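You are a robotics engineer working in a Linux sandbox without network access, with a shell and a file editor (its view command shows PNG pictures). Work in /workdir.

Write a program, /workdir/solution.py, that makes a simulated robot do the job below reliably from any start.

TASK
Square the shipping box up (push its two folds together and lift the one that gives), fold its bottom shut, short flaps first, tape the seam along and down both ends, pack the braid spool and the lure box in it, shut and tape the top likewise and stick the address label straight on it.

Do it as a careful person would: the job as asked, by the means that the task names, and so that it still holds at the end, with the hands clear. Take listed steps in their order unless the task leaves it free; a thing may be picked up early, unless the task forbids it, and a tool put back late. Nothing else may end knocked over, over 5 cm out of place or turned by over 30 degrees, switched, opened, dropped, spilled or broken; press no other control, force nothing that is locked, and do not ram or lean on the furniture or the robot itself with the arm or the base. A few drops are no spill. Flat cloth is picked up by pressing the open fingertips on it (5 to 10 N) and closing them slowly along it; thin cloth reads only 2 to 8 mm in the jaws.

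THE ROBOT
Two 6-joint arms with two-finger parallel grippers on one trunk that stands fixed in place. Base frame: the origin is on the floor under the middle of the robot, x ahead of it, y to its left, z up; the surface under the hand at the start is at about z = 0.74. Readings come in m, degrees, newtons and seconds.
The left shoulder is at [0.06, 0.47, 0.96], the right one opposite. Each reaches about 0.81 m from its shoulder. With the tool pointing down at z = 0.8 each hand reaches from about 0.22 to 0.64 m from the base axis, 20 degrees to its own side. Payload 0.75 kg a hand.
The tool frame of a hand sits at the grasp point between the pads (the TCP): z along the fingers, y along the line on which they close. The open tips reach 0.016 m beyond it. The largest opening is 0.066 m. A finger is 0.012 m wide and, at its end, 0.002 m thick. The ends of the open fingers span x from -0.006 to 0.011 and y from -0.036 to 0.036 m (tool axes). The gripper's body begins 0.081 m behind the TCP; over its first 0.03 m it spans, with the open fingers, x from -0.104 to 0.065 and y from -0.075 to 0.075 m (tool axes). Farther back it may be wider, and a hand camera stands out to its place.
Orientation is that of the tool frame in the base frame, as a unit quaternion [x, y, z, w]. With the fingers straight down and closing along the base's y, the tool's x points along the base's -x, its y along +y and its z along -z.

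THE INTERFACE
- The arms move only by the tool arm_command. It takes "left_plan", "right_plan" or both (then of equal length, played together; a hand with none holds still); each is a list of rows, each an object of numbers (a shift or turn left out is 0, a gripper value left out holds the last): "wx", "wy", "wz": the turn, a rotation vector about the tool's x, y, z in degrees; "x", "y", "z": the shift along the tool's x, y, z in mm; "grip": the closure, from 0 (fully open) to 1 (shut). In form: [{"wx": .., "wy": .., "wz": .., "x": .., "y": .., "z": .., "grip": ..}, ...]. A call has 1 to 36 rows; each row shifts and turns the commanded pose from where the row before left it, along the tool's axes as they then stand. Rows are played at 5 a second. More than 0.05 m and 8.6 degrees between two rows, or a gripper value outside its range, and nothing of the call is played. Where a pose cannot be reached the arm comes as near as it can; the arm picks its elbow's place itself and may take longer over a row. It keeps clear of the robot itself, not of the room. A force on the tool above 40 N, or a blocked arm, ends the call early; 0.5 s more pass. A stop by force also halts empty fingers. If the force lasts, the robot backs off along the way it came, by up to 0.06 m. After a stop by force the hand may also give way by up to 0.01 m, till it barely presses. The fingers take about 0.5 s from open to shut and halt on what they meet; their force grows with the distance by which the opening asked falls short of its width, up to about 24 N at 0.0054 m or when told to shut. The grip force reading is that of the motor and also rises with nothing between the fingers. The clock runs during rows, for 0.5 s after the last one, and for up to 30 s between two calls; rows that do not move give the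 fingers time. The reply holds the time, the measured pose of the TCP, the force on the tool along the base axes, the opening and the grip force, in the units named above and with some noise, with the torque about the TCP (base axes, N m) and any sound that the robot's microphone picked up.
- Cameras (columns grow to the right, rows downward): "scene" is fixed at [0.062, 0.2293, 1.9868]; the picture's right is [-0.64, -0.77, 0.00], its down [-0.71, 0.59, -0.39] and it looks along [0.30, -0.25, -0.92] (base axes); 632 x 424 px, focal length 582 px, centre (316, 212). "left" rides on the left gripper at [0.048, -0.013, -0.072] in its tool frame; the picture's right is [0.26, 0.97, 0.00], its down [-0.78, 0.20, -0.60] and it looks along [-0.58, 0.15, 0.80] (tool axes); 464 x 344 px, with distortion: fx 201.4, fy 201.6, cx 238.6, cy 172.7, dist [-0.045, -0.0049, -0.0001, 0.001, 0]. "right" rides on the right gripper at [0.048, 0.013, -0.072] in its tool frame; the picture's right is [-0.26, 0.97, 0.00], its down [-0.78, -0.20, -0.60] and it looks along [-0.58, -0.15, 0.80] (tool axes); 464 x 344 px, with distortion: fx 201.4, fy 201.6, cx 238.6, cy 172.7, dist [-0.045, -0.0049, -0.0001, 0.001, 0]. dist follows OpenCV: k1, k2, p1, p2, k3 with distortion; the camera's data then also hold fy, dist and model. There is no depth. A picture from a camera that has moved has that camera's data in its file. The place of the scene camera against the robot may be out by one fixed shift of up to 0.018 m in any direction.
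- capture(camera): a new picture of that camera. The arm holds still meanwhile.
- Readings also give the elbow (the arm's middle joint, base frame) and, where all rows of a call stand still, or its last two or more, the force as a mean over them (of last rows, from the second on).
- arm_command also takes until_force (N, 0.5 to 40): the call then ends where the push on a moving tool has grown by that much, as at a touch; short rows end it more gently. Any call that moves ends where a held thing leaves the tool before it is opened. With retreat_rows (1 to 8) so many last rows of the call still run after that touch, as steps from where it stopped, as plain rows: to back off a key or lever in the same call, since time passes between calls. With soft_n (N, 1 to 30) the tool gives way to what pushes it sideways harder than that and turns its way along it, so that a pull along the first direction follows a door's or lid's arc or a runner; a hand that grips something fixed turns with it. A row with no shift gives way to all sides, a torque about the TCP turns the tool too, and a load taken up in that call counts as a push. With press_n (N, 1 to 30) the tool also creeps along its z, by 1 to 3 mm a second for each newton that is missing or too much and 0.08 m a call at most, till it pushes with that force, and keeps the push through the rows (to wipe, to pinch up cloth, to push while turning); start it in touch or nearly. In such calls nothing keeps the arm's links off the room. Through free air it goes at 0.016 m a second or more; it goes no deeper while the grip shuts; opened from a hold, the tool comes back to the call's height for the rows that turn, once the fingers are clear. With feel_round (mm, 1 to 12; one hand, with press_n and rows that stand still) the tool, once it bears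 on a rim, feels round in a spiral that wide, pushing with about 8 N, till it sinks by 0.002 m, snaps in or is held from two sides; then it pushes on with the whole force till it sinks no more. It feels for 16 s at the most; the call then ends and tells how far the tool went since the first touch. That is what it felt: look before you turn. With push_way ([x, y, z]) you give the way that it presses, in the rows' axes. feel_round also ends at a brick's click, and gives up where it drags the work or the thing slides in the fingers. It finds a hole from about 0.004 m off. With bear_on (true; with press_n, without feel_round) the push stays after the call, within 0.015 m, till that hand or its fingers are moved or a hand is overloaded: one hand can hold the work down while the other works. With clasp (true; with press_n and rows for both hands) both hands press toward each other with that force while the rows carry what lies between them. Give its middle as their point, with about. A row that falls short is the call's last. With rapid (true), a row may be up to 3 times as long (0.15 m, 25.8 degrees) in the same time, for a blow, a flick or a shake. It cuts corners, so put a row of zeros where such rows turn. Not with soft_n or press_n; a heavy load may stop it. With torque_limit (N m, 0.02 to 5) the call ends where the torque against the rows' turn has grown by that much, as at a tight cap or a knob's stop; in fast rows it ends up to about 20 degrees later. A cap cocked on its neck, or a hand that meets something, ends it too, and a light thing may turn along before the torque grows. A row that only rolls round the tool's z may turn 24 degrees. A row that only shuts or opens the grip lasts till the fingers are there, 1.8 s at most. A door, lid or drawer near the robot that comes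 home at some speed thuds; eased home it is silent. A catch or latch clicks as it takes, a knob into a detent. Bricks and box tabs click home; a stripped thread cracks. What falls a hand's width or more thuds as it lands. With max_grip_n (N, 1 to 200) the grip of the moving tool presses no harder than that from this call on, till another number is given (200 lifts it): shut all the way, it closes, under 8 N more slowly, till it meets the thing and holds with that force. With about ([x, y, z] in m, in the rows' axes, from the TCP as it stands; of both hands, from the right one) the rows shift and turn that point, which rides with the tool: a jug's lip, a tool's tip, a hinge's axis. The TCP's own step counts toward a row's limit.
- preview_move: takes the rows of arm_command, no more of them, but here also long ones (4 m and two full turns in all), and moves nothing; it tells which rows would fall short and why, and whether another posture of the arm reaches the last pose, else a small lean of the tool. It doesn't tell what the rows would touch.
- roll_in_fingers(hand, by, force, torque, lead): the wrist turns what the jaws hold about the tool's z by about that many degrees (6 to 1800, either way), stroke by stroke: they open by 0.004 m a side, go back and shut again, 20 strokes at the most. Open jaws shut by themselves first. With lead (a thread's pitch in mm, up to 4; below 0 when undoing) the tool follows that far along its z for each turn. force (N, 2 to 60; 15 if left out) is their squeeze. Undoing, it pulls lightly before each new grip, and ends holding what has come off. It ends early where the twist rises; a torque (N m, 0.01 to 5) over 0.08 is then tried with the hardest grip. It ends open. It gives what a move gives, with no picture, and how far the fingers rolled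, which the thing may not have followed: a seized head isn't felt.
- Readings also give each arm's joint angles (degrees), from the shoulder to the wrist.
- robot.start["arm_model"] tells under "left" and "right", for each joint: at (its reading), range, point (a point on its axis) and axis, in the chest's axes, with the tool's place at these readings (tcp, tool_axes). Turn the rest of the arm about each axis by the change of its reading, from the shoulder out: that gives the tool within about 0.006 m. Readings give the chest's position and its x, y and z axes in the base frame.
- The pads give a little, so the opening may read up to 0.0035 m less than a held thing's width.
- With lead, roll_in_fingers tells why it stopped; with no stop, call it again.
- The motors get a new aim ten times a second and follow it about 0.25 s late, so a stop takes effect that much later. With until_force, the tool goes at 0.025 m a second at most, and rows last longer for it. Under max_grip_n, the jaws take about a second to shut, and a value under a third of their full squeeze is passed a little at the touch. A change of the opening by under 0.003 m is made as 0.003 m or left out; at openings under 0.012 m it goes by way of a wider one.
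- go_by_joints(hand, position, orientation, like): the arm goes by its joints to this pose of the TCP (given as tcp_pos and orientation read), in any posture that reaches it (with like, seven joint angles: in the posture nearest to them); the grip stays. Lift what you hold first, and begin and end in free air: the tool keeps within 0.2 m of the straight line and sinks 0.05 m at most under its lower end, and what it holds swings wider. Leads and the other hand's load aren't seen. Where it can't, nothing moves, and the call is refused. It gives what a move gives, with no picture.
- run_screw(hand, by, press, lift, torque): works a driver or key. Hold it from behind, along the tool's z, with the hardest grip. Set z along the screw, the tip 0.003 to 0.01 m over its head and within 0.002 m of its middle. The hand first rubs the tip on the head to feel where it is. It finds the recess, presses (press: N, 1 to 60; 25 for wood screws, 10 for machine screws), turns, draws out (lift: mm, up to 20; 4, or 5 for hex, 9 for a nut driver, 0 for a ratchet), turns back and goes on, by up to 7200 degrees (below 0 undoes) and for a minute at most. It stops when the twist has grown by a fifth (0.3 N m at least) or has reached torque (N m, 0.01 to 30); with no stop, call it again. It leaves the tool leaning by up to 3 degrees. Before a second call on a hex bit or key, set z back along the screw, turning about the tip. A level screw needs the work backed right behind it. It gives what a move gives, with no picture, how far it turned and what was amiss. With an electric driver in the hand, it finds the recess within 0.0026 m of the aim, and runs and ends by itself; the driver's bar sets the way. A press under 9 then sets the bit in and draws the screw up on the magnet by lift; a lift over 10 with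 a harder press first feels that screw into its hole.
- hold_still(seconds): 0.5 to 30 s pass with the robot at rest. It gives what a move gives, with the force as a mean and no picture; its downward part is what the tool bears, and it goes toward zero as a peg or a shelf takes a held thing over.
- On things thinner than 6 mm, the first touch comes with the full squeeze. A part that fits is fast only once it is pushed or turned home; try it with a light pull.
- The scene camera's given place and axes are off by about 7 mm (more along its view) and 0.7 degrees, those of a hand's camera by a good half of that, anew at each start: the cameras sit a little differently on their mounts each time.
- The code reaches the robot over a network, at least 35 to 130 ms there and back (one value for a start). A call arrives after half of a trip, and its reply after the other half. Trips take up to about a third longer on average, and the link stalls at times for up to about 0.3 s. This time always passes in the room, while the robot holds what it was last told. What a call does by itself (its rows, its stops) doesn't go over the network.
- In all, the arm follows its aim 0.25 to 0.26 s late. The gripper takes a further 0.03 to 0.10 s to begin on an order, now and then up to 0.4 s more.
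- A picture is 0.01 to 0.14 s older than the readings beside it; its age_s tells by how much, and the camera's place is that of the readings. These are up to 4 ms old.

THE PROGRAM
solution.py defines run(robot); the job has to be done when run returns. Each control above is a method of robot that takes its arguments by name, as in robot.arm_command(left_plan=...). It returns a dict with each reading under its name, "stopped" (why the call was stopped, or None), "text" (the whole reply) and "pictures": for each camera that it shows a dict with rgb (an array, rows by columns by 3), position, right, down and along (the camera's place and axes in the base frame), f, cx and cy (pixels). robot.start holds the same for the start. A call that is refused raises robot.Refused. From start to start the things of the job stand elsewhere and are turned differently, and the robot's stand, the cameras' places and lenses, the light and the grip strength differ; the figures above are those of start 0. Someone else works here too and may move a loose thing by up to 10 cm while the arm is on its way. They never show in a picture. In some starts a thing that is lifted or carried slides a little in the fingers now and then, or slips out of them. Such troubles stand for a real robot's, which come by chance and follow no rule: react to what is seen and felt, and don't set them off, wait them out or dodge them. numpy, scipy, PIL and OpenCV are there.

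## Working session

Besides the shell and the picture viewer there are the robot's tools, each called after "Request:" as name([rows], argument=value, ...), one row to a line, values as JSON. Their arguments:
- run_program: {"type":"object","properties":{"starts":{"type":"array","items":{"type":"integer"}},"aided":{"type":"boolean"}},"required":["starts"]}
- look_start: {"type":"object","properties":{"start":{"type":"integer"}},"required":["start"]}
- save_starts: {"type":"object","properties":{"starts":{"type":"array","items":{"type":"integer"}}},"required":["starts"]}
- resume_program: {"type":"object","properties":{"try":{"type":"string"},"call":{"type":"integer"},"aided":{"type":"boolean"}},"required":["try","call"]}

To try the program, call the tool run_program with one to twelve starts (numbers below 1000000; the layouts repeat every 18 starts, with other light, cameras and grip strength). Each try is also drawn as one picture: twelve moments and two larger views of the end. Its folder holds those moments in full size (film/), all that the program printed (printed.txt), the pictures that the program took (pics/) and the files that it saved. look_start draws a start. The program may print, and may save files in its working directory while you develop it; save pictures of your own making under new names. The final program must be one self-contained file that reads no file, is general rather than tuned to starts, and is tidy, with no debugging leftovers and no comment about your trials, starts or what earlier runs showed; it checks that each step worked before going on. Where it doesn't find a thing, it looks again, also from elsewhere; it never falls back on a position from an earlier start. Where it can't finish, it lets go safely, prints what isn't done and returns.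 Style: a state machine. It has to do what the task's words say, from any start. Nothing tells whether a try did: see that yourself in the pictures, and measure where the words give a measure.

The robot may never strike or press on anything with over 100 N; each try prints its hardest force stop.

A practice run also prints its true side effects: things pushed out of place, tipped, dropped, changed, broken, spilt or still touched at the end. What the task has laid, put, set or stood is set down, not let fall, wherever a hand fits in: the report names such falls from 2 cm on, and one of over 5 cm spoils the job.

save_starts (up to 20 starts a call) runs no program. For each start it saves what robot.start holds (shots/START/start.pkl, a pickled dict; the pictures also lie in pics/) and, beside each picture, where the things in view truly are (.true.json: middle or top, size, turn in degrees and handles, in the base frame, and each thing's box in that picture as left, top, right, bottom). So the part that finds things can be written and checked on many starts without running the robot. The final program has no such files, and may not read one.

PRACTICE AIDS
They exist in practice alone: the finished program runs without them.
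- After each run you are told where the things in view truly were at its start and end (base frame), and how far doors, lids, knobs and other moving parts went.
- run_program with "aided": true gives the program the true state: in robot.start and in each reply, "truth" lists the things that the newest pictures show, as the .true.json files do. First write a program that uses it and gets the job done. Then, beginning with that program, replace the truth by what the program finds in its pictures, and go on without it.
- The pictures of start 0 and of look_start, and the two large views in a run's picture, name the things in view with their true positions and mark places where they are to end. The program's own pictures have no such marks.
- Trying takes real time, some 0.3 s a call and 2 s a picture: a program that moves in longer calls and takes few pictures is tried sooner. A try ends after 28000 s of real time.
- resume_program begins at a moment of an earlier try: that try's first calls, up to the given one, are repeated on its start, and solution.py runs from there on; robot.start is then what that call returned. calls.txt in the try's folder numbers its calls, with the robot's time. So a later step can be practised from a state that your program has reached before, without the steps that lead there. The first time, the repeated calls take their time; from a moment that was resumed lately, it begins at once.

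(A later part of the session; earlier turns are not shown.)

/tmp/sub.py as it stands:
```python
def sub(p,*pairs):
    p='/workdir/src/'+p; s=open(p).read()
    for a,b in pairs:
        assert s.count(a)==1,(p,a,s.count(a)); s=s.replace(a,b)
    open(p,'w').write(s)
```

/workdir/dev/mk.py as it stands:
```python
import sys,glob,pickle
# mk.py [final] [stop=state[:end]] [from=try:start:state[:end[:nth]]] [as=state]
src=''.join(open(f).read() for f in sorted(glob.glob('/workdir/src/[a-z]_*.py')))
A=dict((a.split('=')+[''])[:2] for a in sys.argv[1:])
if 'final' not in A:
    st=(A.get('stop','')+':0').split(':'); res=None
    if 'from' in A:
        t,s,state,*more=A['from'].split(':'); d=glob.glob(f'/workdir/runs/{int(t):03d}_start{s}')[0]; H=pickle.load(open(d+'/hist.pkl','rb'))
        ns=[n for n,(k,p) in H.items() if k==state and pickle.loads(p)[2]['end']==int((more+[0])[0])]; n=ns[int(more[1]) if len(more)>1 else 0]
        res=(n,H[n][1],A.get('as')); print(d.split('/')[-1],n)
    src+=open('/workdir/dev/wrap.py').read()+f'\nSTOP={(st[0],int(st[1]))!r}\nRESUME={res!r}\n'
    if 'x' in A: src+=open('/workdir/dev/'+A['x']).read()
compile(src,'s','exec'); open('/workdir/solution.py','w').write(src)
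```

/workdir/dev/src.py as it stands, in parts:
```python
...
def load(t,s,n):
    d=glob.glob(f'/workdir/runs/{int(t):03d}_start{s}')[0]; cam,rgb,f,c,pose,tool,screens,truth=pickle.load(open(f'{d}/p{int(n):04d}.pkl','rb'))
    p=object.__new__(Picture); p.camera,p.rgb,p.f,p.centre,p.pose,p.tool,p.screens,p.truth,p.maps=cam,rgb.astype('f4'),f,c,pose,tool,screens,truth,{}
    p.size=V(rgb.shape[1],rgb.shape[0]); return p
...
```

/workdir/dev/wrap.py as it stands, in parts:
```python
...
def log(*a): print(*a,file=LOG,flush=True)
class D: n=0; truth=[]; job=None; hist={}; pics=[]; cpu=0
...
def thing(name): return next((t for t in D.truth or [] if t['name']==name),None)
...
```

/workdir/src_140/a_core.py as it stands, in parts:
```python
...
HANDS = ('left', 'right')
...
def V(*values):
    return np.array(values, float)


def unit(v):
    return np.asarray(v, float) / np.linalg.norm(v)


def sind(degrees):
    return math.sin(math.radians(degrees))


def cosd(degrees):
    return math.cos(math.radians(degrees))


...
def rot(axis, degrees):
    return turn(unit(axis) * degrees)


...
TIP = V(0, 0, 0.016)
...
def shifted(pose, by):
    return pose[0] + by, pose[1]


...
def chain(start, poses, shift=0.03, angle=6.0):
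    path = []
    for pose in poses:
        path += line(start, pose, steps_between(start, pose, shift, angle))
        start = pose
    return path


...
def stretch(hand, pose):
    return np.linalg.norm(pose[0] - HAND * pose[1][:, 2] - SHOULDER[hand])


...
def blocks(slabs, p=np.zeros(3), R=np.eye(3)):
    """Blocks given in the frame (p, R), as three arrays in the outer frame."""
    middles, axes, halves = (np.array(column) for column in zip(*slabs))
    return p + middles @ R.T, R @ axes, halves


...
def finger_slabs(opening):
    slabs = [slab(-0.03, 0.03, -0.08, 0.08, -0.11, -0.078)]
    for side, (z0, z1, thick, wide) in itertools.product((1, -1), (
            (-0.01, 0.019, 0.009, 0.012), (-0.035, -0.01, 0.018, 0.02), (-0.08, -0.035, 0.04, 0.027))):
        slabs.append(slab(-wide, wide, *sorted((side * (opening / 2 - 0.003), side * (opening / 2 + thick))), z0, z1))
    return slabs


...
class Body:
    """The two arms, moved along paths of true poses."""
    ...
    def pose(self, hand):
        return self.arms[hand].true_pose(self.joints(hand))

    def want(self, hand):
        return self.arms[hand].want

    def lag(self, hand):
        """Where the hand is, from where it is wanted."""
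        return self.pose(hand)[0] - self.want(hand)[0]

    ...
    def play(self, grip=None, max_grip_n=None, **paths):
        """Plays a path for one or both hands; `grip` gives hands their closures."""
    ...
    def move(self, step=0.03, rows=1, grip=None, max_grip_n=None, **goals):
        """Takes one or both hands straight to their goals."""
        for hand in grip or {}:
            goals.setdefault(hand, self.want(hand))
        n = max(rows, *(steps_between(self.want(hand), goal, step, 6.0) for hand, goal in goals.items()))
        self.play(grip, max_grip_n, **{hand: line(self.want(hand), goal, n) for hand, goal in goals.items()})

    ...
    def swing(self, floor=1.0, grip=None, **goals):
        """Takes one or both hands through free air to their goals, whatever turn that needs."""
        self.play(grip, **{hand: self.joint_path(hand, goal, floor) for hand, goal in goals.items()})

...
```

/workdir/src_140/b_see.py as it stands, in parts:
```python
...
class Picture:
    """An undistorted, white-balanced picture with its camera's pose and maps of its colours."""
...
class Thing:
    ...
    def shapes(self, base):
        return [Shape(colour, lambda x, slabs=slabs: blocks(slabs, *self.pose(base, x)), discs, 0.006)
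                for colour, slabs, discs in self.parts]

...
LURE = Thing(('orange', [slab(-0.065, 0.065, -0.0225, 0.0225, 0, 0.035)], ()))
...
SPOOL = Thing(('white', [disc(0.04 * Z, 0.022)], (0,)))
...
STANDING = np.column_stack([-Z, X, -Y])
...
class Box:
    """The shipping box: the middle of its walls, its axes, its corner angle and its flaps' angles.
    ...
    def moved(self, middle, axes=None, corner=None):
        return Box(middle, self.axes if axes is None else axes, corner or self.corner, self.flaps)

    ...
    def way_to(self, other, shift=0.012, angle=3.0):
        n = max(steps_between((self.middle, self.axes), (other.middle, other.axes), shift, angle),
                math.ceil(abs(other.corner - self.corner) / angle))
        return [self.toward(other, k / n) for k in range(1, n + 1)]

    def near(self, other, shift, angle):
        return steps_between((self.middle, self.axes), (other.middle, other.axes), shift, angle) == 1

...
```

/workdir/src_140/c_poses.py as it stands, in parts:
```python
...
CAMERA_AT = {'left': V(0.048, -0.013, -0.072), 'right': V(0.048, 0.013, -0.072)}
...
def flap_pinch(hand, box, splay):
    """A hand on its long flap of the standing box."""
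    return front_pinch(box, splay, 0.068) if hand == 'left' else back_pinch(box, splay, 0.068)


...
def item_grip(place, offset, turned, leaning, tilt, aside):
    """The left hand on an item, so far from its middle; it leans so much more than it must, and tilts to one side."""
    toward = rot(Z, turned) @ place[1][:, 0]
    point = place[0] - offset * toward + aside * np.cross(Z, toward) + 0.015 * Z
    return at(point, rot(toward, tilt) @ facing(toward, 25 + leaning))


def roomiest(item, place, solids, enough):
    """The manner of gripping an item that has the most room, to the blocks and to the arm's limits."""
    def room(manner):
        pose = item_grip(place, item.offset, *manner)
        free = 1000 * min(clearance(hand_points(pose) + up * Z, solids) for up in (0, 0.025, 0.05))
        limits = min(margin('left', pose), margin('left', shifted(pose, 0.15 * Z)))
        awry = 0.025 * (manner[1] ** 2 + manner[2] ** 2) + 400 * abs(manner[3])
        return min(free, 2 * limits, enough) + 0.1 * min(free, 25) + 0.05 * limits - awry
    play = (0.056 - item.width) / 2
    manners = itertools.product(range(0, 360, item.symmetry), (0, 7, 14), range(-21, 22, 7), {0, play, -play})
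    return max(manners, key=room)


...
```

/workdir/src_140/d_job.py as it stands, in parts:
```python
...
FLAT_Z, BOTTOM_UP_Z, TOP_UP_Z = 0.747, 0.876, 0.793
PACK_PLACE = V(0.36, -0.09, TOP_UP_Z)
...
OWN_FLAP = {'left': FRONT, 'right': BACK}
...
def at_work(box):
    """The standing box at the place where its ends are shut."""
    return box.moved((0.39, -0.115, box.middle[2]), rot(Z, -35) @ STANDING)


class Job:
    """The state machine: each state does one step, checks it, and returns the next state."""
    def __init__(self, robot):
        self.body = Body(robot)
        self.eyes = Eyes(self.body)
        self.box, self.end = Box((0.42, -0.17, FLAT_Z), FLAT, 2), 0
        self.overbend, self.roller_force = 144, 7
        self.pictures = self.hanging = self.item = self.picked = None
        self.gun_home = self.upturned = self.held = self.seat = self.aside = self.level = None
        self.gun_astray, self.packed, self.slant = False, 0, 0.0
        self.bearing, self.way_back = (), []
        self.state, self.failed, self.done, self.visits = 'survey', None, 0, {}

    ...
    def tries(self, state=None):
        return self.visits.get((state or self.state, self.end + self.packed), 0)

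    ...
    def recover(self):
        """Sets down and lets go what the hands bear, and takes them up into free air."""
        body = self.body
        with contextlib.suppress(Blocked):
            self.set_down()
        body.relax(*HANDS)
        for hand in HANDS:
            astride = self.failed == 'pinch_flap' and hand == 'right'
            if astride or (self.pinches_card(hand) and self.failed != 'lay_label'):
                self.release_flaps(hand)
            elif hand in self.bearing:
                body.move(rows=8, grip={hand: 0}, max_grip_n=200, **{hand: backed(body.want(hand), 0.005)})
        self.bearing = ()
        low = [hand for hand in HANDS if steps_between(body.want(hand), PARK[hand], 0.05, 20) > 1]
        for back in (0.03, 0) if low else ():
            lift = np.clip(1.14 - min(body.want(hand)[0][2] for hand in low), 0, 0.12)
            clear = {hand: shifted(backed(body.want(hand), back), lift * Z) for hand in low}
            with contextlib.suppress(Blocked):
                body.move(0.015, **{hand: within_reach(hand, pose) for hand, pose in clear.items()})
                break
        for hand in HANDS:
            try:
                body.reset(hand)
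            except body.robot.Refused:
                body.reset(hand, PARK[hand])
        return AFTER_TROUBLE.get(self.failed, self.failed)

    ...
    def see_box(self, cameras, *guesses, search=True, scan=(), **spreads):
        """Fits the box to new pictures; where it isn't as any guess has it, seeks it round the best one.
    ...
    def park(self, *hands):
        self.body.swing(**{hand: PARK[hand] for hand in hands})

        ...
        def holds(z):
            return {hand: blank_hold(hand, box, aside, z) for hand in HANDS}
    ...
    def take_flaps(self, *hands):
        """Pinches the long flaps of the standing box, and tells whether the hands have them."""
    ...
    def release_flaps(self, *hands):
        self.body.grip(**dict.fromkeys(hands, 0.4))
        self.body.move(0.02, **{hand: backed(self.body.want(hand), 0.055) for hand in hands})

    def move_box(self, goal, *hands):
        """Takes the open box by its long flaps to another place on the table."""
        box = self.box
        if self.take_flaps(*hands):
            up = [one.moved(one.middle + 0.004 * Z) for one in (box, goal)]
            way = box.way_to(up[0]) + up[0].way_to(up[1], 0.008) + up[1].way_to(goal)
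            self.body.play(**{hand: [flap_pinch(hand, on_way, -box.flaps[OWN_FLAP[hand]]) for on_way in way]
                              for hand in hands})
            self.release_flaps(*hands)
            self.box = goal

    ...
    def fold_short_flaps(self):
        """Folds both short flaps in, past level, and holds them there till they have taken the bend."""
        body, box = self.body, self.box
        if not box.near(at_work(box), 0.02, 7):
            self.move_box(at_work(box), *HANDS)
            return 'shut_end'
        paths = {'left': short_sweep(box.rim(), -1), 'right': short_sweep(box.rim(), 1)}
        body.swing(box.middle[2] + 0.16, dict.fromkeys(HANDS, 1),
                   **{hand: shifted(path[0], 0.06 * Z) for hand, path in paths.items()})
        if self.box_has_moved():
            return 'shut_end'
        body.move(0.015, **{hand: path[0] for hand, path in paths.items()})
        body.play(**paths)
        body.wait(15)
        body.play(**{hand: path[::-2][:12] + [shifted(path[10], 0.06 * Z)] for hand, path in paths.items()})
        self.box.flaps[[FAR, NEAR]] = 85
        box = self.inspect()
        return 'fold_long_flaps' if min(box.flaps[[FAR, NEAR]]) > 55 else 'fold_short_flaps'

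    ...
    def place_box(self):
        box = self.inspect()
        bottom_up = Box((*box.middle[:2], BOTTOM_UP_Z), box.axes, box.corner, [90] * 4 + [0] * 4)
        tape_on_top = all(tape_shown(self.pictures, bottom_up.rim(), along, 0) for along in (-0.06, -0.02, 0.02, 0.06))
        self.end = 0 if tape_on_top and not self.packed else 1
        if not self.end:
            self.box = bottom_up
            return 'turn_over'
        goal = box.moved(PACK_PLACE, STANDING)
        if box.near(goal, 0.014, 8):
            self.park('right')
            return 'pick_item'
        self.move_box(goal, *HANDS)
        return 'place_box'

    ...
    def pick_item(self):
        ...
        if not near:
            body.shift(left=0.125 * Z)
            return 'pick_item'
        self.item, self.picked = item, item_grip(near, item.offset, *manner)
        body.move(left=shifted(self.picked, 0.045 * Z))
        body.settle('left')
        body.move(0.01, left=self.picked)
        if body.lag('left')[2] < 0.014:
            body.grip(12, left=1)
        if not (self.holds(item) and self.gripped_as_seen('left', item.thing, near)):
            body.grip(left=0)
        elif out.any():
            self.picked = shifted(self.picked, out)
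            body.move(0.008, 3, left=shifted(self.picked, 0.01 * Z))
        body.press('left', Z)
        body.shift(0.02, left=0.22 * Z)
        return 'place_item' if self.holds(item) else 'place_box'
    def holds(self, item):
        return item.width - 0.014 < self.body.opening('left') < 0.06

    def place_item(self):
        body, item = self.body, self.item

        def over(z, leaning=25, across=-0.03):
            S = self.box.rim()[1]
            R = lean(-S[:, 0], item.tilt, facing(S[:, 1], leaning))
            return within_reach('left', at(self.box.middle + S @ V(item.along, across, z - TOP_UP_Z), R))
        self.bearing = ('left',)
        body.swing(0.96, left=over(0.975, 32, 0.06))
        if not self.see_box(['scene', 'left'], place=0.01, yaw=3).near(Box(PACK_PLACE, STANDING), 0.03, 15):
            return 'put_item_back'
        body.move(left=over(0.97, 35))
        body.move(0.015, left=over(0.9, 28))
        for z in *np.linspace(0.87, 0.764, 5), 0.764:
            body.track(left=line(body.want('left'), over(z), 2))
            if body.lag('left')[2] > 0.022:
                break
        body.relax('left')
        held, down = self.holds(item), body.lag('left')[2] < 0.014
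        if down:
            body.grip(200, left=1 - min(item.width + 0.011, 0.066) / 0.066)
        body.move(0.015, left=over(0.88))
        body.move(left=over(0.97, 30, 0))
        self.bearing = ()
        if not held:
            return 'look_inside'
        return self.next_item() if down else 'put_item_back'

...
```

View /tmp/a.png

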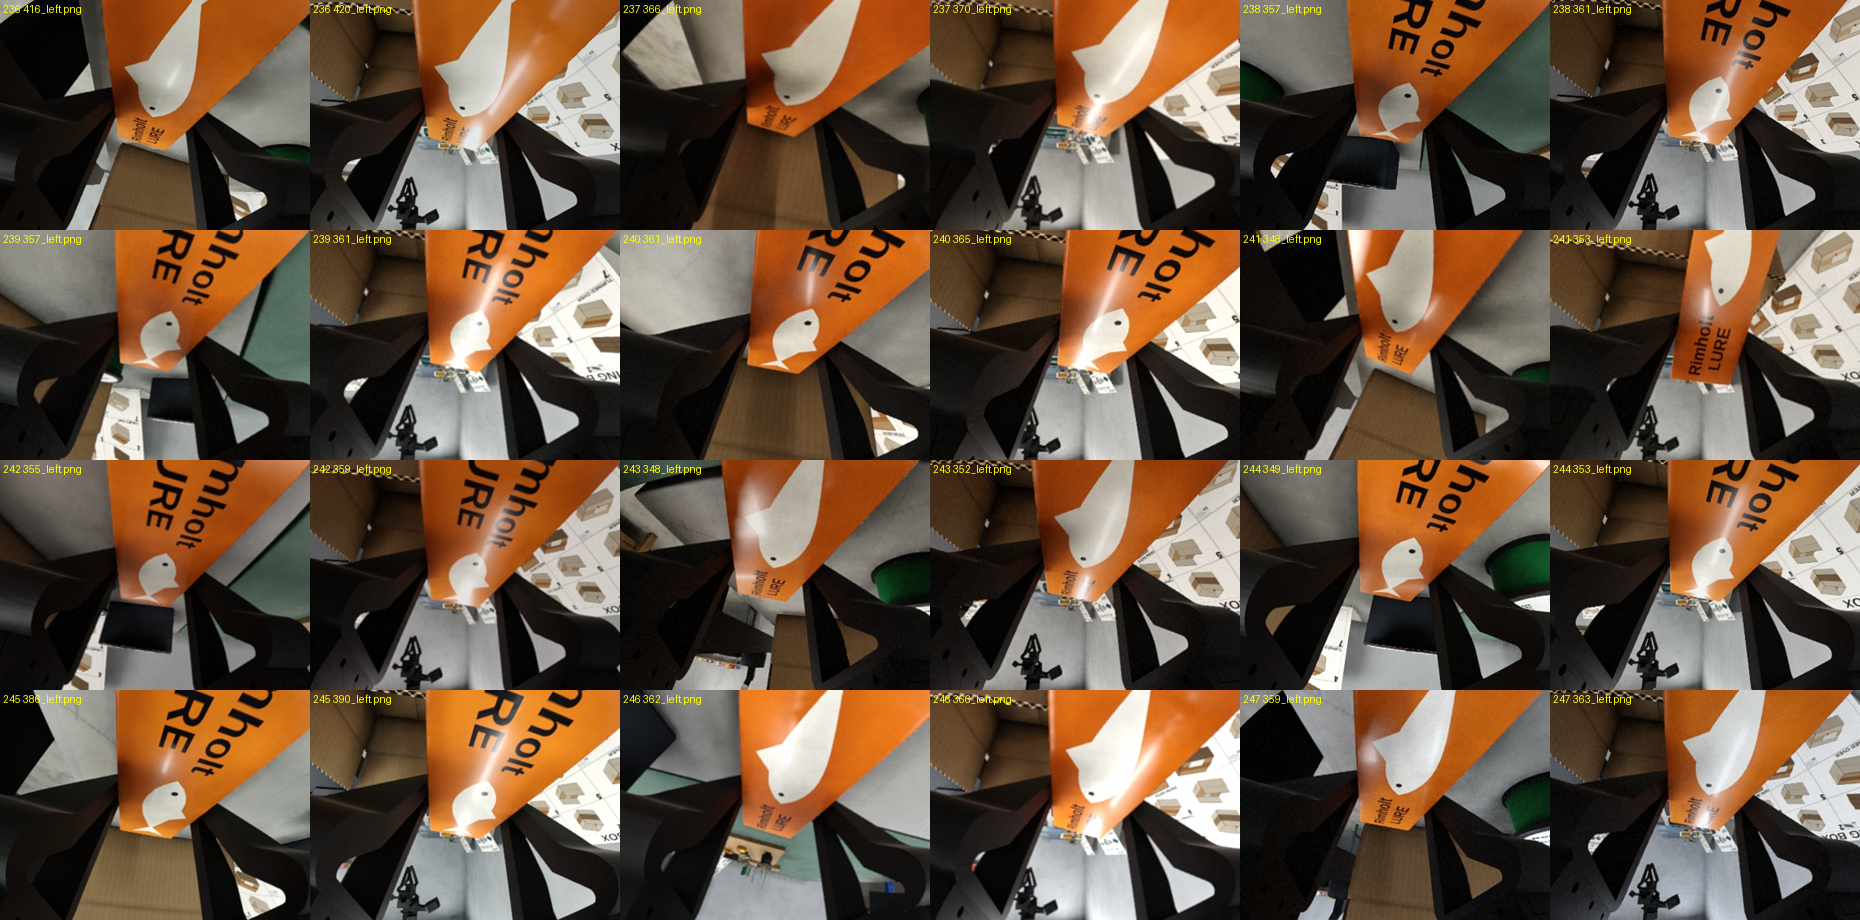

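```bash
cd /workdir && cat runs/142_start241/pics/353_left.json; cat dev/src.py | head -30; cat > dev/droop.py <<'E'
import glob,sys,json,numpy as np
from PIL import Image
exec(''.join(open(f).read() for f in sorted(glob.glob('/workdir/src/[a-z]_*.py'))))
u,_,vt=np.linalg.svd(np.column_stack([(0.26,0.97,0),(-0.78,0.2,-0.6),(-0.58,0.15,0.8)])); M=u@vt
for d in sorted(sum([glob.glob(f'/workdir/runs/{t}_start*') for t in sys.argv[1:]],[])):
    got=[]
    for f in sorted(glob.glob(d+'/pics/*_left.png')):
        a=np.asarray(Image.open(f).convert('RGB')).astype(float)[:200,150:330]
        r,g,b=a[...,0],a[...,1],a[...,2]
        if (((r-g)/(r+g+14)>0.25)&(r>120)).mean()>0.25: got.append(f)
    o=[]
    for f in got:
        data=json.load(open(f[:-3]+'json')); data['rgb']=np.asarray(Image.open(f).convert('RGB'))
        pic=Picture('left',data); R=pic.pose[1]@M.T; p=pic.pose[0]-R@CAMERA_AT['left']; pic.tool=p,R
        pic.screens=blocks(finger_slabs(0.043),p,R)
        def evidence(leaning):
            q,G=item_grip((np.zeros(3),np.eye(3)),0.03,0,leaning,0,0)
            return LURE.shapes((p-R@G.T@q,R@G.T))[0].evidence([pic],np.zeros(6))
        def fit(leaning):
            q,G=item_grip((np.zeros(3),np.eye(3)),0.03,0,leaning,0,0)
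            (c,A),share=LURE.fit([pic],(p-R@G.T@q,R@G.T),(0.006,0.001,0.006,1,1,10),(40,24,12,6,3,3))
            A=R.T@A; tip=A.T@(TIP-R.T@(c-p))
            return round(share,2),round(math.degrees(math.asin(-A[2,0]))),(tip*1000).round().astype(int).tolist()
        L=max(range(-70,20,3),key=evidence)
        o.append(f"{L}/{evidence(L):.0f} {max([fit(0),fit(-35)])}")
    print(d[-3:],' | '.join(o))
E
python3 dev/droop.py 142 127
```

```text
{"position": [0.384, 0.0543, 1.0222], "right": [0.9512, 0.3085, 0.0087], "down": [0.0961, -0.3229, 0.9416], "along": [0.2932, -0.8948, -0.3367], "f": 201.4, "cx": 238.6, "cy": 172.7, "fy": 201.6, "dist": [-0.045, -0.0049, -0.0001, 0.001, 0], "model": "radial", "age_s": 0.031}import glob,pickle,time,sys,json
exec(''.join(open(f).read() for f in sorted(glob.glob('/workdir/src/[a-z]_*.py'))))
np.set_printoptions(suppress=True,linewidth=200)
class Fake:
    """replays one reading and picture"""
    def __init__(s,rd): s.start=rd
    def capture(s,camera): return dict(s.rd,text='',pictures={camera:s.pic})
def replay(data,body=None,eyes=None):
    f=Fake(data[0][2]); body=body or Body(f); body.robot=f; eyes=eyes or Eyes(body); pics=[]
    for cam,p,rd,*_ in data: f.rd,f.pic=rd,p; pics+=eyes.take(cam)
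    return body,eyes,pics
def show(pic,shape,x,name,scale=1,reach=3):
    im=cv2.resize(np.clip(pic.rgb[...,::-1],0,255).astype('u1'),None,fx=scale,fy=scale)
    ids,pl,uv,n=shape.outline(pic,x); hit,ok=pic.edges(shape.colour,uv,n,reach); ok=ok&(np.linalg.norm(hit-uv,axis=1)<1.5)
    for a,o in zip(uv,ok): cv2.circle(im,tuple(int(v) for v in (a+.5)*scale),1+(scale>1),(0,255,0) if o else (0,0,255),-1)
    cv2.imwrite(name,im)
def load(t,s,n):
    d=glob.glob(f'/workdir/runs/{int(t):03d}_start{s}')[0]; cam,rgb,f,c,pose,tool,screens,truth=pickle.load(open(f'{d}/p{int(n):04d}.pkl','rb'))
    p=object.__new__(Picture); p.camera,p.rgb,p.f,p.centre,p.pose,p.tool,p.screens,p.truth,p.maps=cam,rgb.astype('f4'),f,c,pose,tool,screens,truth,{}
    p.size=V(rgb.shape[1],rgb.shape[0]); return p
def numbers(t,s): return sorted(int(f[-8:-4]) for f in glob.glob(f'/workdir/runs/{int(t):03d}_start{s}/p[0-9]*.pkl'))
_w=open('/workdir/dev/wrap.py').read(); exec(_w[_w.index('class D:'):_w.index('_call=Body.call')])
def truth_box(p):
    D.truth=p.truth; b=true_box()
    if b: b.flaps=np.nan_to_num(b.flaps)
    return b
def overlay(p,shape=None,x=None,scale=1,text=''):
    im=cv2.resize(np.clip(p.rgb[...,::-1],0,255).astype('u1'),None,fx=scale,fy=scale)
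    if shape:
        ids,pl,uv,n=shape.outline(p,x); hit,ok=p.edges(shape.colour,uv,n,3); ok=ok&(np.linalg.norm(hit-uv,axis=1)<1.5)
212 -4/7 (np.float64(1.0), 23, [-25, 0, 17]) | -4/-1 (np.float64(0.42), 25, [-25, -1, 18])
213 -1/13 (np.float64(1.0), 24, [-23, 0, 16]) | -1/1 (np.float64(0.52), 24, [-24, -1, 16])
214 -1/7 (np.float64(1.0), 24, [-26, 2, 17]) | -1/3 (np.float64(0.58), 25, [-28, 1, 17])
215 -1/6 (np.float64(0.96), 25, [-28, 0, 17]) | -1/5 (np.float64(0.68), 25, [-27, 0, 17])
216 2/-2 (np.float64(0.67), 26, [-39, -2, 25]) | 17/-3 (np.float64(0.45), 24, [-17, 0, 28])
217 -4/-0 (np.float64(0.88), 24, [-26, 5, 14]) | 5/-3 (np.float64(0.36), 22, [-29, 0, 9])
218 -1/8 (np.float64(0.83), 25, [-31, -2, 14])
219 8/-2 (np.float64(0.7), 31, [-28, -2, 12]) | 5/7 (np.float64(0.58), 29, [-31, 0, 15])
220 2/9 (np.float64(0.97), 26, [-25, 3, 17])
221 -1/7 (np.float64(0.96), 25, [-28, 1, 16]) | -1/5 (np.float64(0.61), 24, [-31, 0, 15])
222 -7/4 (np.float64(0.58), 23, [-26, 0, 18]) | 17/-4 (np.float64(0.69), 25, [-26, -1, 25]) | -7/-0 (np.float64(0.44), -29, [-35, -1, 23])
223 -1/6 (np.float64(0.72), 24, [-29, -1, 13])
236 -1/1 (np.float64(0.79), 24, [-25, -3, 10]) | -1/-1 (np.float64(0.46), 22, [-23, -1, 13])
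237 5/0 (np.float64(0.52), 31, [-29, 1, 16]) | 5/-0 (np.float64(0.57), 31, [-40, 1, 17])
238 -4/5 (np.float64(0.97), 25, [-26, -3, 14]) | -7/1 (np.float64(0.62), 21, [-22, -1, 17])
239 -4/4 (np.float64(0.89), 25, [-28, -3, 16]) | -4/1 (np.float64(0.62), 24, [-24, -1, 18])
240 -22/-1 (np.float64(0.8), 25, [-33, 2, 12]) | 5/-2 (np.float64(0.65), 26, [-35, 3, 13])
241 11/2 (np.float64(0.64), 19, [-38, -3, 15]) | -49/5 (np.float64(0.6), -13, [-27, 0, 19])
242 -13/-1 (np.float64(0.94), 24, [-24, -3, 12]) | -1/-2 (np.float64(0.5), 22, [-21, -1, 14])
243 -4/-2 (np.float64(0.85), 26, [-23, -5, 16]) | 17/-3 (np.float64(0.62), 24, [-9, -1, 22])
244 -4/4 (np.float64(0.96), 25, [-31, -2, 15]) | -4/-1 (np.float64(0.63), 25, [-26, -1, 17])
245 -16/-0 (np.float64(0.85), 25, [-25, -1, 9]) | -16/-1 (np.float64(0.79), 25, [-28, -1, 9])
246 -7/2 (np.float64(0.8), 25, [-30, 0, 12]) | -7/-3 (np.float64(0.4), 24, [-31, 0, 12])
247 11/-2 (np.float64(0.97), 24, [-26, -3, 16]) | 17/-3 (np.float64(0.6), 26, [-23, -3, 18])
```

```bash
cd /workdir && cp -r src src_142 && cat /tmp/sub.py && cat > /tmp/e.py <<'E'
import sys; sys.path.insert(0,'/tmp')
from sub import sub
sub('/workdir/src/d_job.py',
("""    def move_box(self, goal, *hands):
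        \"\"\"Takes the open box by its long flaps to another place on the table.\"\"\"
        box = self.box
        if self.take_flaps(*hands):
""","""    def move_box(self, goal):
        \"\"\"Takes the open box to another place on the table, by those of its long flaps that the hands reach.\"\"\"
        box = self.box
        hands = [hand for hand in HANDS if stretch(hand, flap_pinch(hand, box, -box.flaps[OWN_FLAP[hand]])) < 0.612]
        if hands and self.take_flaps(*hands):
"""),
("self.move_box(at_work(box), *HANDS)","self.move_box(at_work(box))"),
("self.move_box(goal, *HANDS)","self.move_box(goal)"),
("""        if not self.see_box(['scene', 'left'], place=0.01, yaw=3).near(Box(PACK_PLACE, STANDING), 0.03, 15):
            return 'put_item_back'
""","""        box = self.see_box(['scene', 'left'], place=0.01, yaw=3)
        self.droop = 0 if item.thing is SPOOL else droop(item, self.pictures[-1])
        if self.droop > 15 + 4 * self.tries() or not box.near(Box(PACK_PLACE, STANDING), 0.03, 15):
            return 'put_item_back'
"""),
("""        held, down = self.holds(item), body.lag('left')[2] < 0.014
        if down:
""","""        held = self.holds(item)
        down = body.lag('left')[2] < 0.014 and self.see_box(['scene'], place=0.01, yaw=3).near(box, 0.05, 20)
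        self.box = box
        if down:
"""),
("""        body = self.body
        body.swing(0.96, left=shifted(self.picked, 0.22 * Z))
        body.move(0.015, left=self.picked)
""","""        \"\"\"Sets the item down where it lay; one that droops is laid down about its low end.\"\"\"
        body, toward = self.body, unit(self.picked[1][:, 0] * V(1, 1, 0))
        arc = [shifted(self.picked, 0.095 * (sind(angle) * Z + (1 - cosd(angle)) * toward))
               for angle in np.linspace(self.droop, 0, 8)]
        body.swing(0.96, left=shifted(self.picked, 0.22 * Z))
        body.play(left=chain(body.want('left'), arc, 0.015))
"""),
("self.gun_astray, self.packed, self.slant = False, 0, 0.0","self.gun_astray, self.packed, self.droop, self.slant = False, 0, 0.0, 0.0"),
)
sub('/workdir/src/c_poses.py',
("""def roomiest(""","""def droop(item, picture):
    \"\"\"By how many degrees the long end of an item hangs down, in a picture from the hand that holds it.\"\"\"
    def fit(leaning):
        (p, R), (q, G) = picture.tool, item_grip((np.zeros(3), np.eye(3)), item.offset, 0, leaning, 0, 0)
        (_, axes), share = item.thing.fit([picture], (p - R @ G.T @ q, R @ G.T), (0.006, 0.001, 0.006, 1, 1, 10),
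                                          (40, 24, 12, 6, 3, 3))
        return share + 0.001 * leaning, max(-math.degrees(math.asin(axes[2, 0])), 0)
    return max(map(fit, (0, -35, -70)))[1]


def roomiest("""))
E
python3 /tmp/e.py; sed -i 's/o.append(f"{L}.*/o.append(f"{droop(ITEMS[0],pic):.0f}")/; /L=max(range/d' dev/droop.py; python3 dev/droop.py 142 127 126 140 | tr '\n' ';'
cat > dev/x_t.py <<'E'
# firm grip on the lure box, then the box is put far right and fetched back
_g=Body.grip
def g(self,force=None,**k): return _g(self,200 if force==12 else force,**k)
Body.grip=g
_ni=Job.next_item
def ni(self):
    r=_ni(self)
    if self.packed==1:
        self.park('left'); box=self.box; goal=box.moved((0.343,-0.245,TOP_UP_Z),rot(Z,-18)@STANDING)
        self.take_flaps('right'); self.body.play(right=[flap_pinch('right',b,0) for b in box.way_to(goal,0.008)]); self.release_flaps('right'); self.box=goal
        return 'place_box'
    return r
Job.next_item=ni
E
grep -h -m1 -o "w2[0-9.]* g[0-9]*" runs/140_start*/log.txt | tr '\n' ' '; for d in runs/140_start*; do echo $d $(grep -o " g[0-9]*" $d/log.txt | sort -t g -k2 -n | tail -1); done
python3 dev/mk.py from=140:79:pick_item:1 stop=shut_end:1 x=x_t.py
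```

```text
def sub(p,*pairs):
    p='/workdir/src/'+p; s=open(p).read()
    for a,b in pairs:
        assert s.count(a)==1,(p,a,s.count(a)); s=s.replace(a,b)
    open(p,'w').write(s)
w2.5 g29 w2.6 g21 w2.9 g33 w2.6 g25 w2.7 g20 w2.7 g33 w2.8 g33 w2.9 g33 w2.7 g33 w2.4 g32 runs/140_start17 g31
runs/140_start220 g22
runs/140_start224 g34
runs/140_start225 g26
runs/140_start232 g21
runs/140_start235 g34
runs/140_start42 g34
runs/140_start66 g34
runs/140_start79 g34
runs/140_start8 g34
140_start79 300Traceback (most recent call last):
  File "/tmp/e.py", line 3, in <module>
    sub('/workdir/src/d_job.py',
    ~~~^^^^^^^^^^^^^^^^^^^^^^^^^
    ("""    def move_box(self, goal, *hands):
    ^^^^^^^^^^^^^^^^^^^^^^^^^^^^^^^^^^^^^^^^^
    ...<35 lines>...
    ("self.gun_astray, self.packed, self.slant = False, 0, 0.0","self.gun_astray, self.packed, self.droop, self.slant = False, 0, 0.0, 0.0"),
    ^^^^^^^^^^^^^^^^^^^^^^^^^^^^^^^^^^^^^^^^^^^^^^^^^^^^^^^^^^^^^^^^^^^^^^^^^^^^^^^^^^^^^^^^^^^^^^^^^^^^^^^^^^^^^^^^^^^^^^^^^^^^^^^^^^^^^^^^^
    )
    ^
  File "/tmp/sub.py", line 2, in sub
    p='/workdir/src/'+p; s=open(p).read()
                           ~~~~^^^
FileNotFoundError: [Errno 2] No such file or directory: '/workdir/src//workdir/src/d_job.py'
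Traceback (most recent call last):
  File "/workdir/dev/droop.py", line 24, in <module>
    o.append(f"{droop(ITEMS[0],pic):.0f}")
                ^^^^^
NameError: name 'droop' is not defined
```

```bash
cd /workdir && sed -i "s#'/workdir/src/#'#" /tmp/e.py && python3 /tmp/e.py && python3 dev/droop.py 142 127 126 140 | tr '\n' ';'; python3 dev/mk.py from=140:79:pick_item:1 stop=shut_end:1 x=x_t.py
```

```text
200 0;201 0;202 1 | 9;203 0 | 4;204 2 | 9;205 0;206 0 | 8;207 0 | 8;208 0 | 13;209 0 | 7;210 0;211 0 | 4;212 3 | 9;213 1 | 11;214 1 | 5;215 0 | 9;216 0 | 7;217 2 | 11;218 1;219 0 | 0;220 0;221 0 | 4;222 1 | 0 | 66;223 0;t17 0;220 1 | 7;224 0 | 7;225 0 | 8;232 ;235 0 | 12 | 1 | 8;t42 2 | 9;t66 1 | 6;t79 0 | 9;rt8 0 | 7;236 1 | 9;237 1 | 0;238 0 | 11;239 0 | 5;240 1 | 8;241 3 | 45;242 0 | 10;243 0 | 8;244 0 | 12;245 0 | 6;246 1 | 6;247 0 | 2;140_start79 300
```

Request:
resume_program(try="140_start79", call=300, aided=true)

```text
start 79: the program ran to its end; ended at 757 s after 83 calls; force stops 0; side effects: none; picture: runs/143_start79/film.png
truly, at the start (base frame, m): shipping box middle [0.4, -0.09, 0.742], turned -90.0 degrees; braid spool middle [0.394, 0.173, 0.76], turned -99.0 degrees; shipping box inside top [0.355, -0.09, 0.828], turned -90.0 degrees; lure box middle [0.249, 0.2, 0.757], turned 90.0 degrees; address label middle [0.52, 0.14, 0.815], turned -90.0 degrees; shipping box front bottom flap middle [0.306, -0.09, 0.742], turned to 0.0 degrees (shut 90.0, open 0.0); shipping box left bottom flap middle [0.31, -0.055, 0.749], turned to 0.0 degrees (shut 90.0, open 0.0); shipping box left wall middle [0.4, -0.055, 0.749], turned to 2.0 degrees (shut 90.0, open 0.0); shipping box back bottom flap middle [0.306, -0.26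, 0.752], turned to 0.0 degrees (shut 90.0, open 0.0); label feeder middle [0.546, 0.14, 0.777], turned -90.0 degrees; shipping box back wall middle [0.4, -0.26, 0.752], turned to 178.0 degrees (shut 90.0, open 0.0); shipping box right bottom flap middle [0.31, -0.295, 0.745], turned to -0.0 degrees (shut 90.0, open 0.0); shipping box right wall middle [0.4, -0.295, 0.745], turned to 2.0 degrees (shut 90.0, open 0.0); shipping box front top flap middle [0.494, -0.09, 0.742], turned to 0.0 degrees (shut 90.0, open 0.0); shipping box left top flap middle [0.49, -0.055, 0.749], turned to 0.0 degrees (shut 90.0, open 0.0); shipping box back top flap middle [0.494, -0.26, 0.752], turned to 0.0 degrees (shut 90.0, open 0.0)
truly, at the end (base frame, m): shipping box middle [0.362, -0.003, 0.792], turned 0.0 degrees; braid spool middle [0.351, -0.113, 0.766], turned -144.0 degrees; lure box middle [0.42, -0.088, 0.765], turned 94.0 degrees; shipping box front top flap middle [0.362, -0.003, 0.886], turned to 0.4 degrees (shut 90.0, open 0.0); shipping box back top flap middle [0.366, -0.177, 0.886], turned to -0.1 degrees (shut 90.0, open 0.0); shipping box left top flap middle [0.241, -0.09, 0.882], turned to -1.2 degrees (shut 90.0, open 0.0); shipping box right top flap middle [0.485, -0.09, 0.882], turned to 0.7 degrees (shut 90.0, open 0.0); shipping box back wall middle [0.366, -0.177, 0.792], turned to 91.2 degrees (shut 90.0, open 0.0); shipping box left wall middle [0.242, -0.09, 0.792], turned to 88.8 degrees (shut 90.0, open 0.0); shipping box right wall middle [0.486, -0.09, 0.792], turned to 88.8 degrees (shut 90.0, open 0.0); shipping box back bottom flap middle [0.366, -0.133, 0.742], turned to 90.1 degrees (shut 90.0, open 0.0); shipping box left bottom flap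 middle [0.285, -0.089, 0.746], turned to 89.9 degrees (shut 90.0, open 0.0); shipping box right bottom flap middle [0.443, -0.091, 0.746], turned to 89.9 degrees (shut 90.0, open 0.0); red tape gun middle [0.416, -0.494, 0.769], turned 11.0 degrees; label feeder middle [0.546, 0.14, 0.777], turned -90.0 degrees; leaflet middle [0.734, -0.175, 0.873], turned -90.0 degrees
truly, parts that move: shipping box front bottom flap turns from 90 (shut) to 0 (open) degrees: 0 at the start, -12 to 90.3 on the way, 90.1 at the end; shipping box left bottom flap turns from 90 (shut) to 0 (open) degrees: 0 at the start, 0 to 144.1 on the way, 89.9 at the end; shipping box left wall turns from 90 (shut) to 0 (open) degrees: 2 at the start, 2 to 135 on the way, 88.8 at the end; shipping box back bottom flap turns from 90 (shut) to 0 (open) degrees: 0 at the start, -12.9 to 90.3 on the way, 90.1 at the end; shipping box back wall turns from 90 (shut) to 0 (open) degrees: 178 at the start, 45 to 178 on the way, 91.2 at the end; shipping box right bottom flap turns from 90 (shut) to 0 (open) degrees: -0 at the start, -0 to 143.1 on the way, 89.9 at the end; shipping box right wall turns from 90 (shut) to 0 (open) degrees: 2 at the start, 2 to 135 on the way, 88.8 at the end; shipping box front top flap turns from 90 (shut) to 0 (open) degrees: 0 at the start, -1.8 to 6.2 on the way, 0.4 at the end
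Not done: fold the top shut, tape the top, stick the label on
```

```bash
cd /workdir && grep -v "fit \|cap \|thing" runs/143_start79/log.txt | cut -c1-200 | sed -n 1,80p
```

```text
== pick_item end 1 at call 300 cpu 1
#301 t629 |l 358 245 1018 e -2 2 0 F -4 3 -3 w66.0 g0 B 394 173 760 y-99 t0 L 249 200 757 y90 t0 || 371 -84 792 yaw -0 up -1.00 c91 [0 1 1 -1 90 ? ? ?]
== pick_item end 1 at call 303 cpu 3
#304 t632 |l 299 343 1016 e -2 0 -1 F 4 -3 2 w66.0 g0 || 
#307 t637 |l 254 176 967 e 0 1 -2 F -4 4 -1 w66.0 g0 || 371 -84 792 yaw -0 up -1.00 c91 [0 1 1 -1 90 ? 90 90]
#308 t638 |l 255 175 845 e 0 -1 1 F 2 -1 2 w66.0 g0
#310 t639 |l 256 173 813 e 0 -2 -1 F 1 -2 2 w66.0 g0 || 371 -84 792 yaw -0 up -1.00 c91 [0 1 ? -1 90 ? 90 90]
#311 t640 |l 255 176 813 e -1 1 -1 F 3 -4 -4 w66.0 g0
#312 t641 |l 254 175 814 e -2 0 0 F 3 -5 -4 w66.0 g0
#313 t643 |l 255 175 768 e -1 0 -1 F -0 -1 2 w66.0 g0
#314 t645 |l 256 176 768 e 0 1 -1 F 0 -1 5 w42.5 g27 L 255 201 760 y92 t6
      GAS left -9/0.96 -12/0.96 -7/0.96 True
#316 t646 |l 271 175 778 e 0 0 -1 F -1 1 -5 w42.3 g28 L 271 200 770 y92 t7
#317 t649 |l 269 178 999 e -2 3 0 F -1 -0 -5 w42.3 g27 L 270 203 991 y92 t7 || 371 -84 792 yaw -0 up -1.00 c91 [0 1 1 -1 90 ? 90 90]
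== place_item end 1 at call 317 cpu 5
#318 t652 |l 412 -15 991 e -2 2 2 F -6 9 -3 w42.3 g27 L 416 9 979 y91 t17
      seen 371 -85 793 yaw 0 up -1.00 c91 [2 2 1 -1 90 90 90 90] ERR -1 -1 1 [ 0.  -0.   0.3] c-0
#321 t654 |l 412 -106 988 e -3 0 5 F -9 14 -5 w42.3 g27 LIMl 0 L 416 -83 974 y91 t19
#322 t655 |l 415 -104 919 e 1 2 5 F -10 14 -4 w42.3 g27 LIMl 0 L 417 -79 909 y92 t16
#323 t656 |l 412 -102 890 e 1 1 6 F 3 -2 1 w42.3 g27 LIMl 0 L 415 -77 880 y92 t15
#324 t657 |l 411 -103 855 e -2 3 -3 F -9 13 -1 w42.3 g27 LIMl 0 L 414 -78 846 y92 t15
#325 t658 |l 413 -108 835 e -1 0 3 F 1 -2 2 w42.3 g27 LIMl 1 L 416 -83 825 y92 t15
#326 t659 |l 413 -108 808 e -2 1 4 F 1 -0 1 w42.3 g28 LIMl 1 L 415 -82 799 y92 t14
#327 t660 |l 413 -108 779 e -2 1 1 F 1 -3 1 w42.3 g27 LIMl 1 L 415 -83 770 y92 t15
#328 t661 |l 412 -108 778 e -3 1 0 F 2 -3 1 w42.3 g27 LIMl 1 L 414 -82 768 y92 t15
      seen 371 -85 793 yaw 0 up -1.00 c91 [2 2 1 -1 90 90 90 90] ERR -1 -1 1 [ 0.  -0.   0.3] c-0
#330 t663 |l 413 -106 776 e -2 2 -2 F 4 -4 0 w56.3 g0 LIMl 1 L 418 -82 765 y93 t0
#331 t665 |l 407 -100 892 e -3 2 -2 F 0 0 -3 w56.3 g0 LIMl 0
#332 t666 |l 415 -76 980 e 1 1 -3 F 9 -14 1 w56.3 g0 LIMl 1
#333 t672 |l 297 422 1050 e -3 2 0 F 5 -2 2 w56.3 g0 LIMl 1 || 
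#334 t676 |r 452 -167 971 e -1 4 4 F -6 -5 -1 w52.7 g0 || 371 -84 792 yaw -0 up -1.00 c91 [0 1 1 -1 90 ? 90 90]
#335 t677 |r 451 -168 915 e -1 3 3 F 1 0 1 w52.7 g0
#336 t679 |r 451 -168 913 e -2 3 1 F 1 1 3 w2.5 g33 L 417 -79 765 y94 t0 || 371 -81 792 yaw 1 up -1.00 c91 [0 1 1 -1 90 ? 90 90]
#337 t684 |r 392 -350 913 e -2 3 1 F 5 3 -1 w2.5 g33 L 388 -251 765 y75 t0 || 343 -239 792 yaw -18 up -1.00 c91 [0 1 -0 -1 90 ? 90 90]
#338 t686 |r 391 -350 913 e -2 3 1 F 2 2 -2 w39.5 g0
#339 t687 |r 394 -350 969 e 0 3 2 F 1 2 -3 w39.5 g0
== place_box end 1 at call 339 cpu 5
#340 t692 |l 262 -59 1021 e -2 1 0 F -3 9 -3 w66.0 g0 |r 301 -381 1093 e -5 3 2 F 4 2 1 w66.0 g0
      seen 340 -241 793 yaw -18 up -1.00 c91 [1 1 -1 1 90 90 90 90] ERR -3 -2 1 [-0.  -0.   0.1] c0
      TAPE missing -60 0 False
#344 t700 |r 387 -350 967 e -4 1 0 F -1 -1 2 w53.0 g0 || 343 -239 792 yaw -18 up -1.00 c91 [0 1 -0 -1 90 90 ? 90]
#345 t701 |r 390 -348 913 e -1 2 1 F -0 -1 2 w53.0 g0
#346 t703 |r 389 -348 912 e -2 2 0 F 1 -0 3 w2.5 g33 || 343 -238 792 yaw -18 up -1.00 c91 [0 1 0 -1 90 90 ? 90]
#347 t708 |r 441 -179 912 e -1 -1 0 F -5 -5 -0 w2.5 g32 || 364 -90 793 yaw -0 up -1.00 c91 [0 1 -0 -1 90 90 ? 90]
#348 t709 |r 441 -178 912 e -1 0 0 F -2 -1 1 w39.5 g0 || 364 -90 792 yaw -0 up -1.00 c91 [0 1 -0 -1 90 90 ? 90]
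#349 t710 |r 442 -178 967 e 0 1 0 F 0 1 -4 w39.5 g0
== place_box end 1 at call 349 cpu 8
#350 t714 |l 280 94 1022 e -1 0 1 F 4 -6 2 w66.0 g0 |r 320 -226 1091 e -2 2 1 F 5 4 3 w66.0 g0
      seen 363 -91 793 yaw 0 up -1.00 c91 [2 2 -0 -1 90 90 90 90] ERR -1 -1 1 [ 0.  -0.   0.1] c-0
      TAPE missing -60 0 False
#354 t722 |r 295 -518 1083 e -5 2 3 F 5 -1 3 w66.0 g0
== pick_item end 1 at call 354 cpu 11
#355 t724 |l 358 244 1019 e -2 1 2 F -5 3 -3 w66.0 g0 L 410 -88 765 y93 t0 || 364 -90 792 yaw -0 up -1.00 c91 [0 1 -0 -1 90 ? ? ?]
#358 t728 |l 387 176 969 e -1 1 0 F 1 -1 3 w66.0 g0 || 364 -90 792 yaw -0 up -1.00 c91 [0 1 -0 -1 90 90 ? 90]
#359 t729 |l 387 175 846 e -2 1 1 F 0 -1 2 w66.0 g0 || 364 -90 792 yaw -0 up -1.00 c91 [0 1 ? -1 90 90 ? 90]
#360 t730 |l 388 175 845 e -1 1 0 F -5 3 1 w66.0 g0
#362 t731 |l 388 176 815 e -1 2 0 F 1 -1 2 w66.0 g0
#363 t732 |l 389 175 813 e -1 1 -1 F -6 2 2 w66.0 g0
#364 t733 |l 391 175 814 e 1 1 0 F -4 3 1 w66.0 g0
#365 t735 |l 393 173 771 e 3 -1 2 F 1 -2 4 w66.0 g0
#366 t737 |l 393 173 771 e 3 0 1 F -1 2 4 w50.5 g33 B 395 174 760 y-99 t0
      GAS left 1/1.00 -60/0.15 36/0.10 True
#368 t740 |l 391 175 990 e 1 1 1 F -0 -0 -5 w50.5 g32 B 394 177 979 y-99 t0 || 364 -90 792 yaw -0 up -1.00 c91 [0 1 -0 -1 90 90 ? 90]
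== place_item end 1 at call 368 cpu 12
#369 t743 |l 347 -22 990 e -1 0 2 F -6 8 -3 w50.5 g33 B 351 -21 980 y-144 t7
      seen 363 -91 793 yaw 0 up -1.00 c91 [2 2 -0 -1 90 90 90 90] ERR -1 -1 1 [ 0.  -0.   0.3] c-0
#372 t744 |l 350 -112 985 e 1 0 1 F -6 11 -3 w50.5 g33 B 353 -111 974 y-144 t10 || 364 -90 792 yaw -0 up -1.00 c91 [0 1 -0 -1 90 90 90 90]
#373 t746 |l 350 -112 917 e 1 2 3 F -7 13 -1 w50.5 g33 B 353 -110 907 y-144 t3
#374 t747 |l 350 -114 888 e 1 1 3 F -8 15 -2 w50.5 g33 B 353 -111 877 y-144 t1
#375 t748 |l 349 -115 859 e 0 -1 1 F 2 -3 2 w50.5 g33 B 352 -112 849 y-144 t0
#376 t749 |l 347 -115 833 e -1 -1 1 F 2 -2 2 w50.5 g32 B 350 -113 822 y-144 t0
#377 t750 |l 349 -114 805 e 0 1 0 F -0 0 1 w50.5 g33 B 351 -111 795 y-144 t0
#378 t751 |l 349 -115 779 e 0 -1 0 F 0 -0 2 w50.5 g33 B 351 -112 768 y-144 t0
#379 t752 |l 348 -115 778 e -1 -1 -1 F -2 2 3 w50.5 g33 B 350 -113 767 y-144 t0
      seen 363 -91 793 yaw 0 up -1.00 c91 [2 2 -0 -1 90 90 90 90] ERR -1 -1 1 [ 0.  -0.   0.4] c-0
#381 t754 |l 347 -116 777 e -2 -1 -1 F 3 -6 1 w66.0 g0 B 351 -113 766 y-144 t4 L 420 -88 765 y94 t0
#382 t756 |l 346 -114 889 e -3 0 -6 F 1 0 -4 w66.0 g0 LIMl 3
#383 t757 |l 350 -84 981 e 1 -1 -3 F 8 -13 2 w66.0 g0
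== shut_end end 1 at call 383 cpu 13
```

```bash
cd /workdir && sed -i 's/body.grip(12, left=1)/body.grip(18, left=1)/' src/d_job.py && cat > dev/x_t.py <<'E'
_g=Body.grip; D.k=0
def g(self,force=None,**k):
    if force==18:
        D.k+=1; force={1:4,2:2}.get(D.k,force)
    return _g(self,force,**k)
Body.grip=g
_dr=droop
def droop(*a):
    r=_dr(*a); log('      DROOP',round(r)); return r
E
python3 dev/mk.py from=140:79:pick_item:1 stop=shut_end:1 x=x_t.py
```

```text
140_start79 300
```

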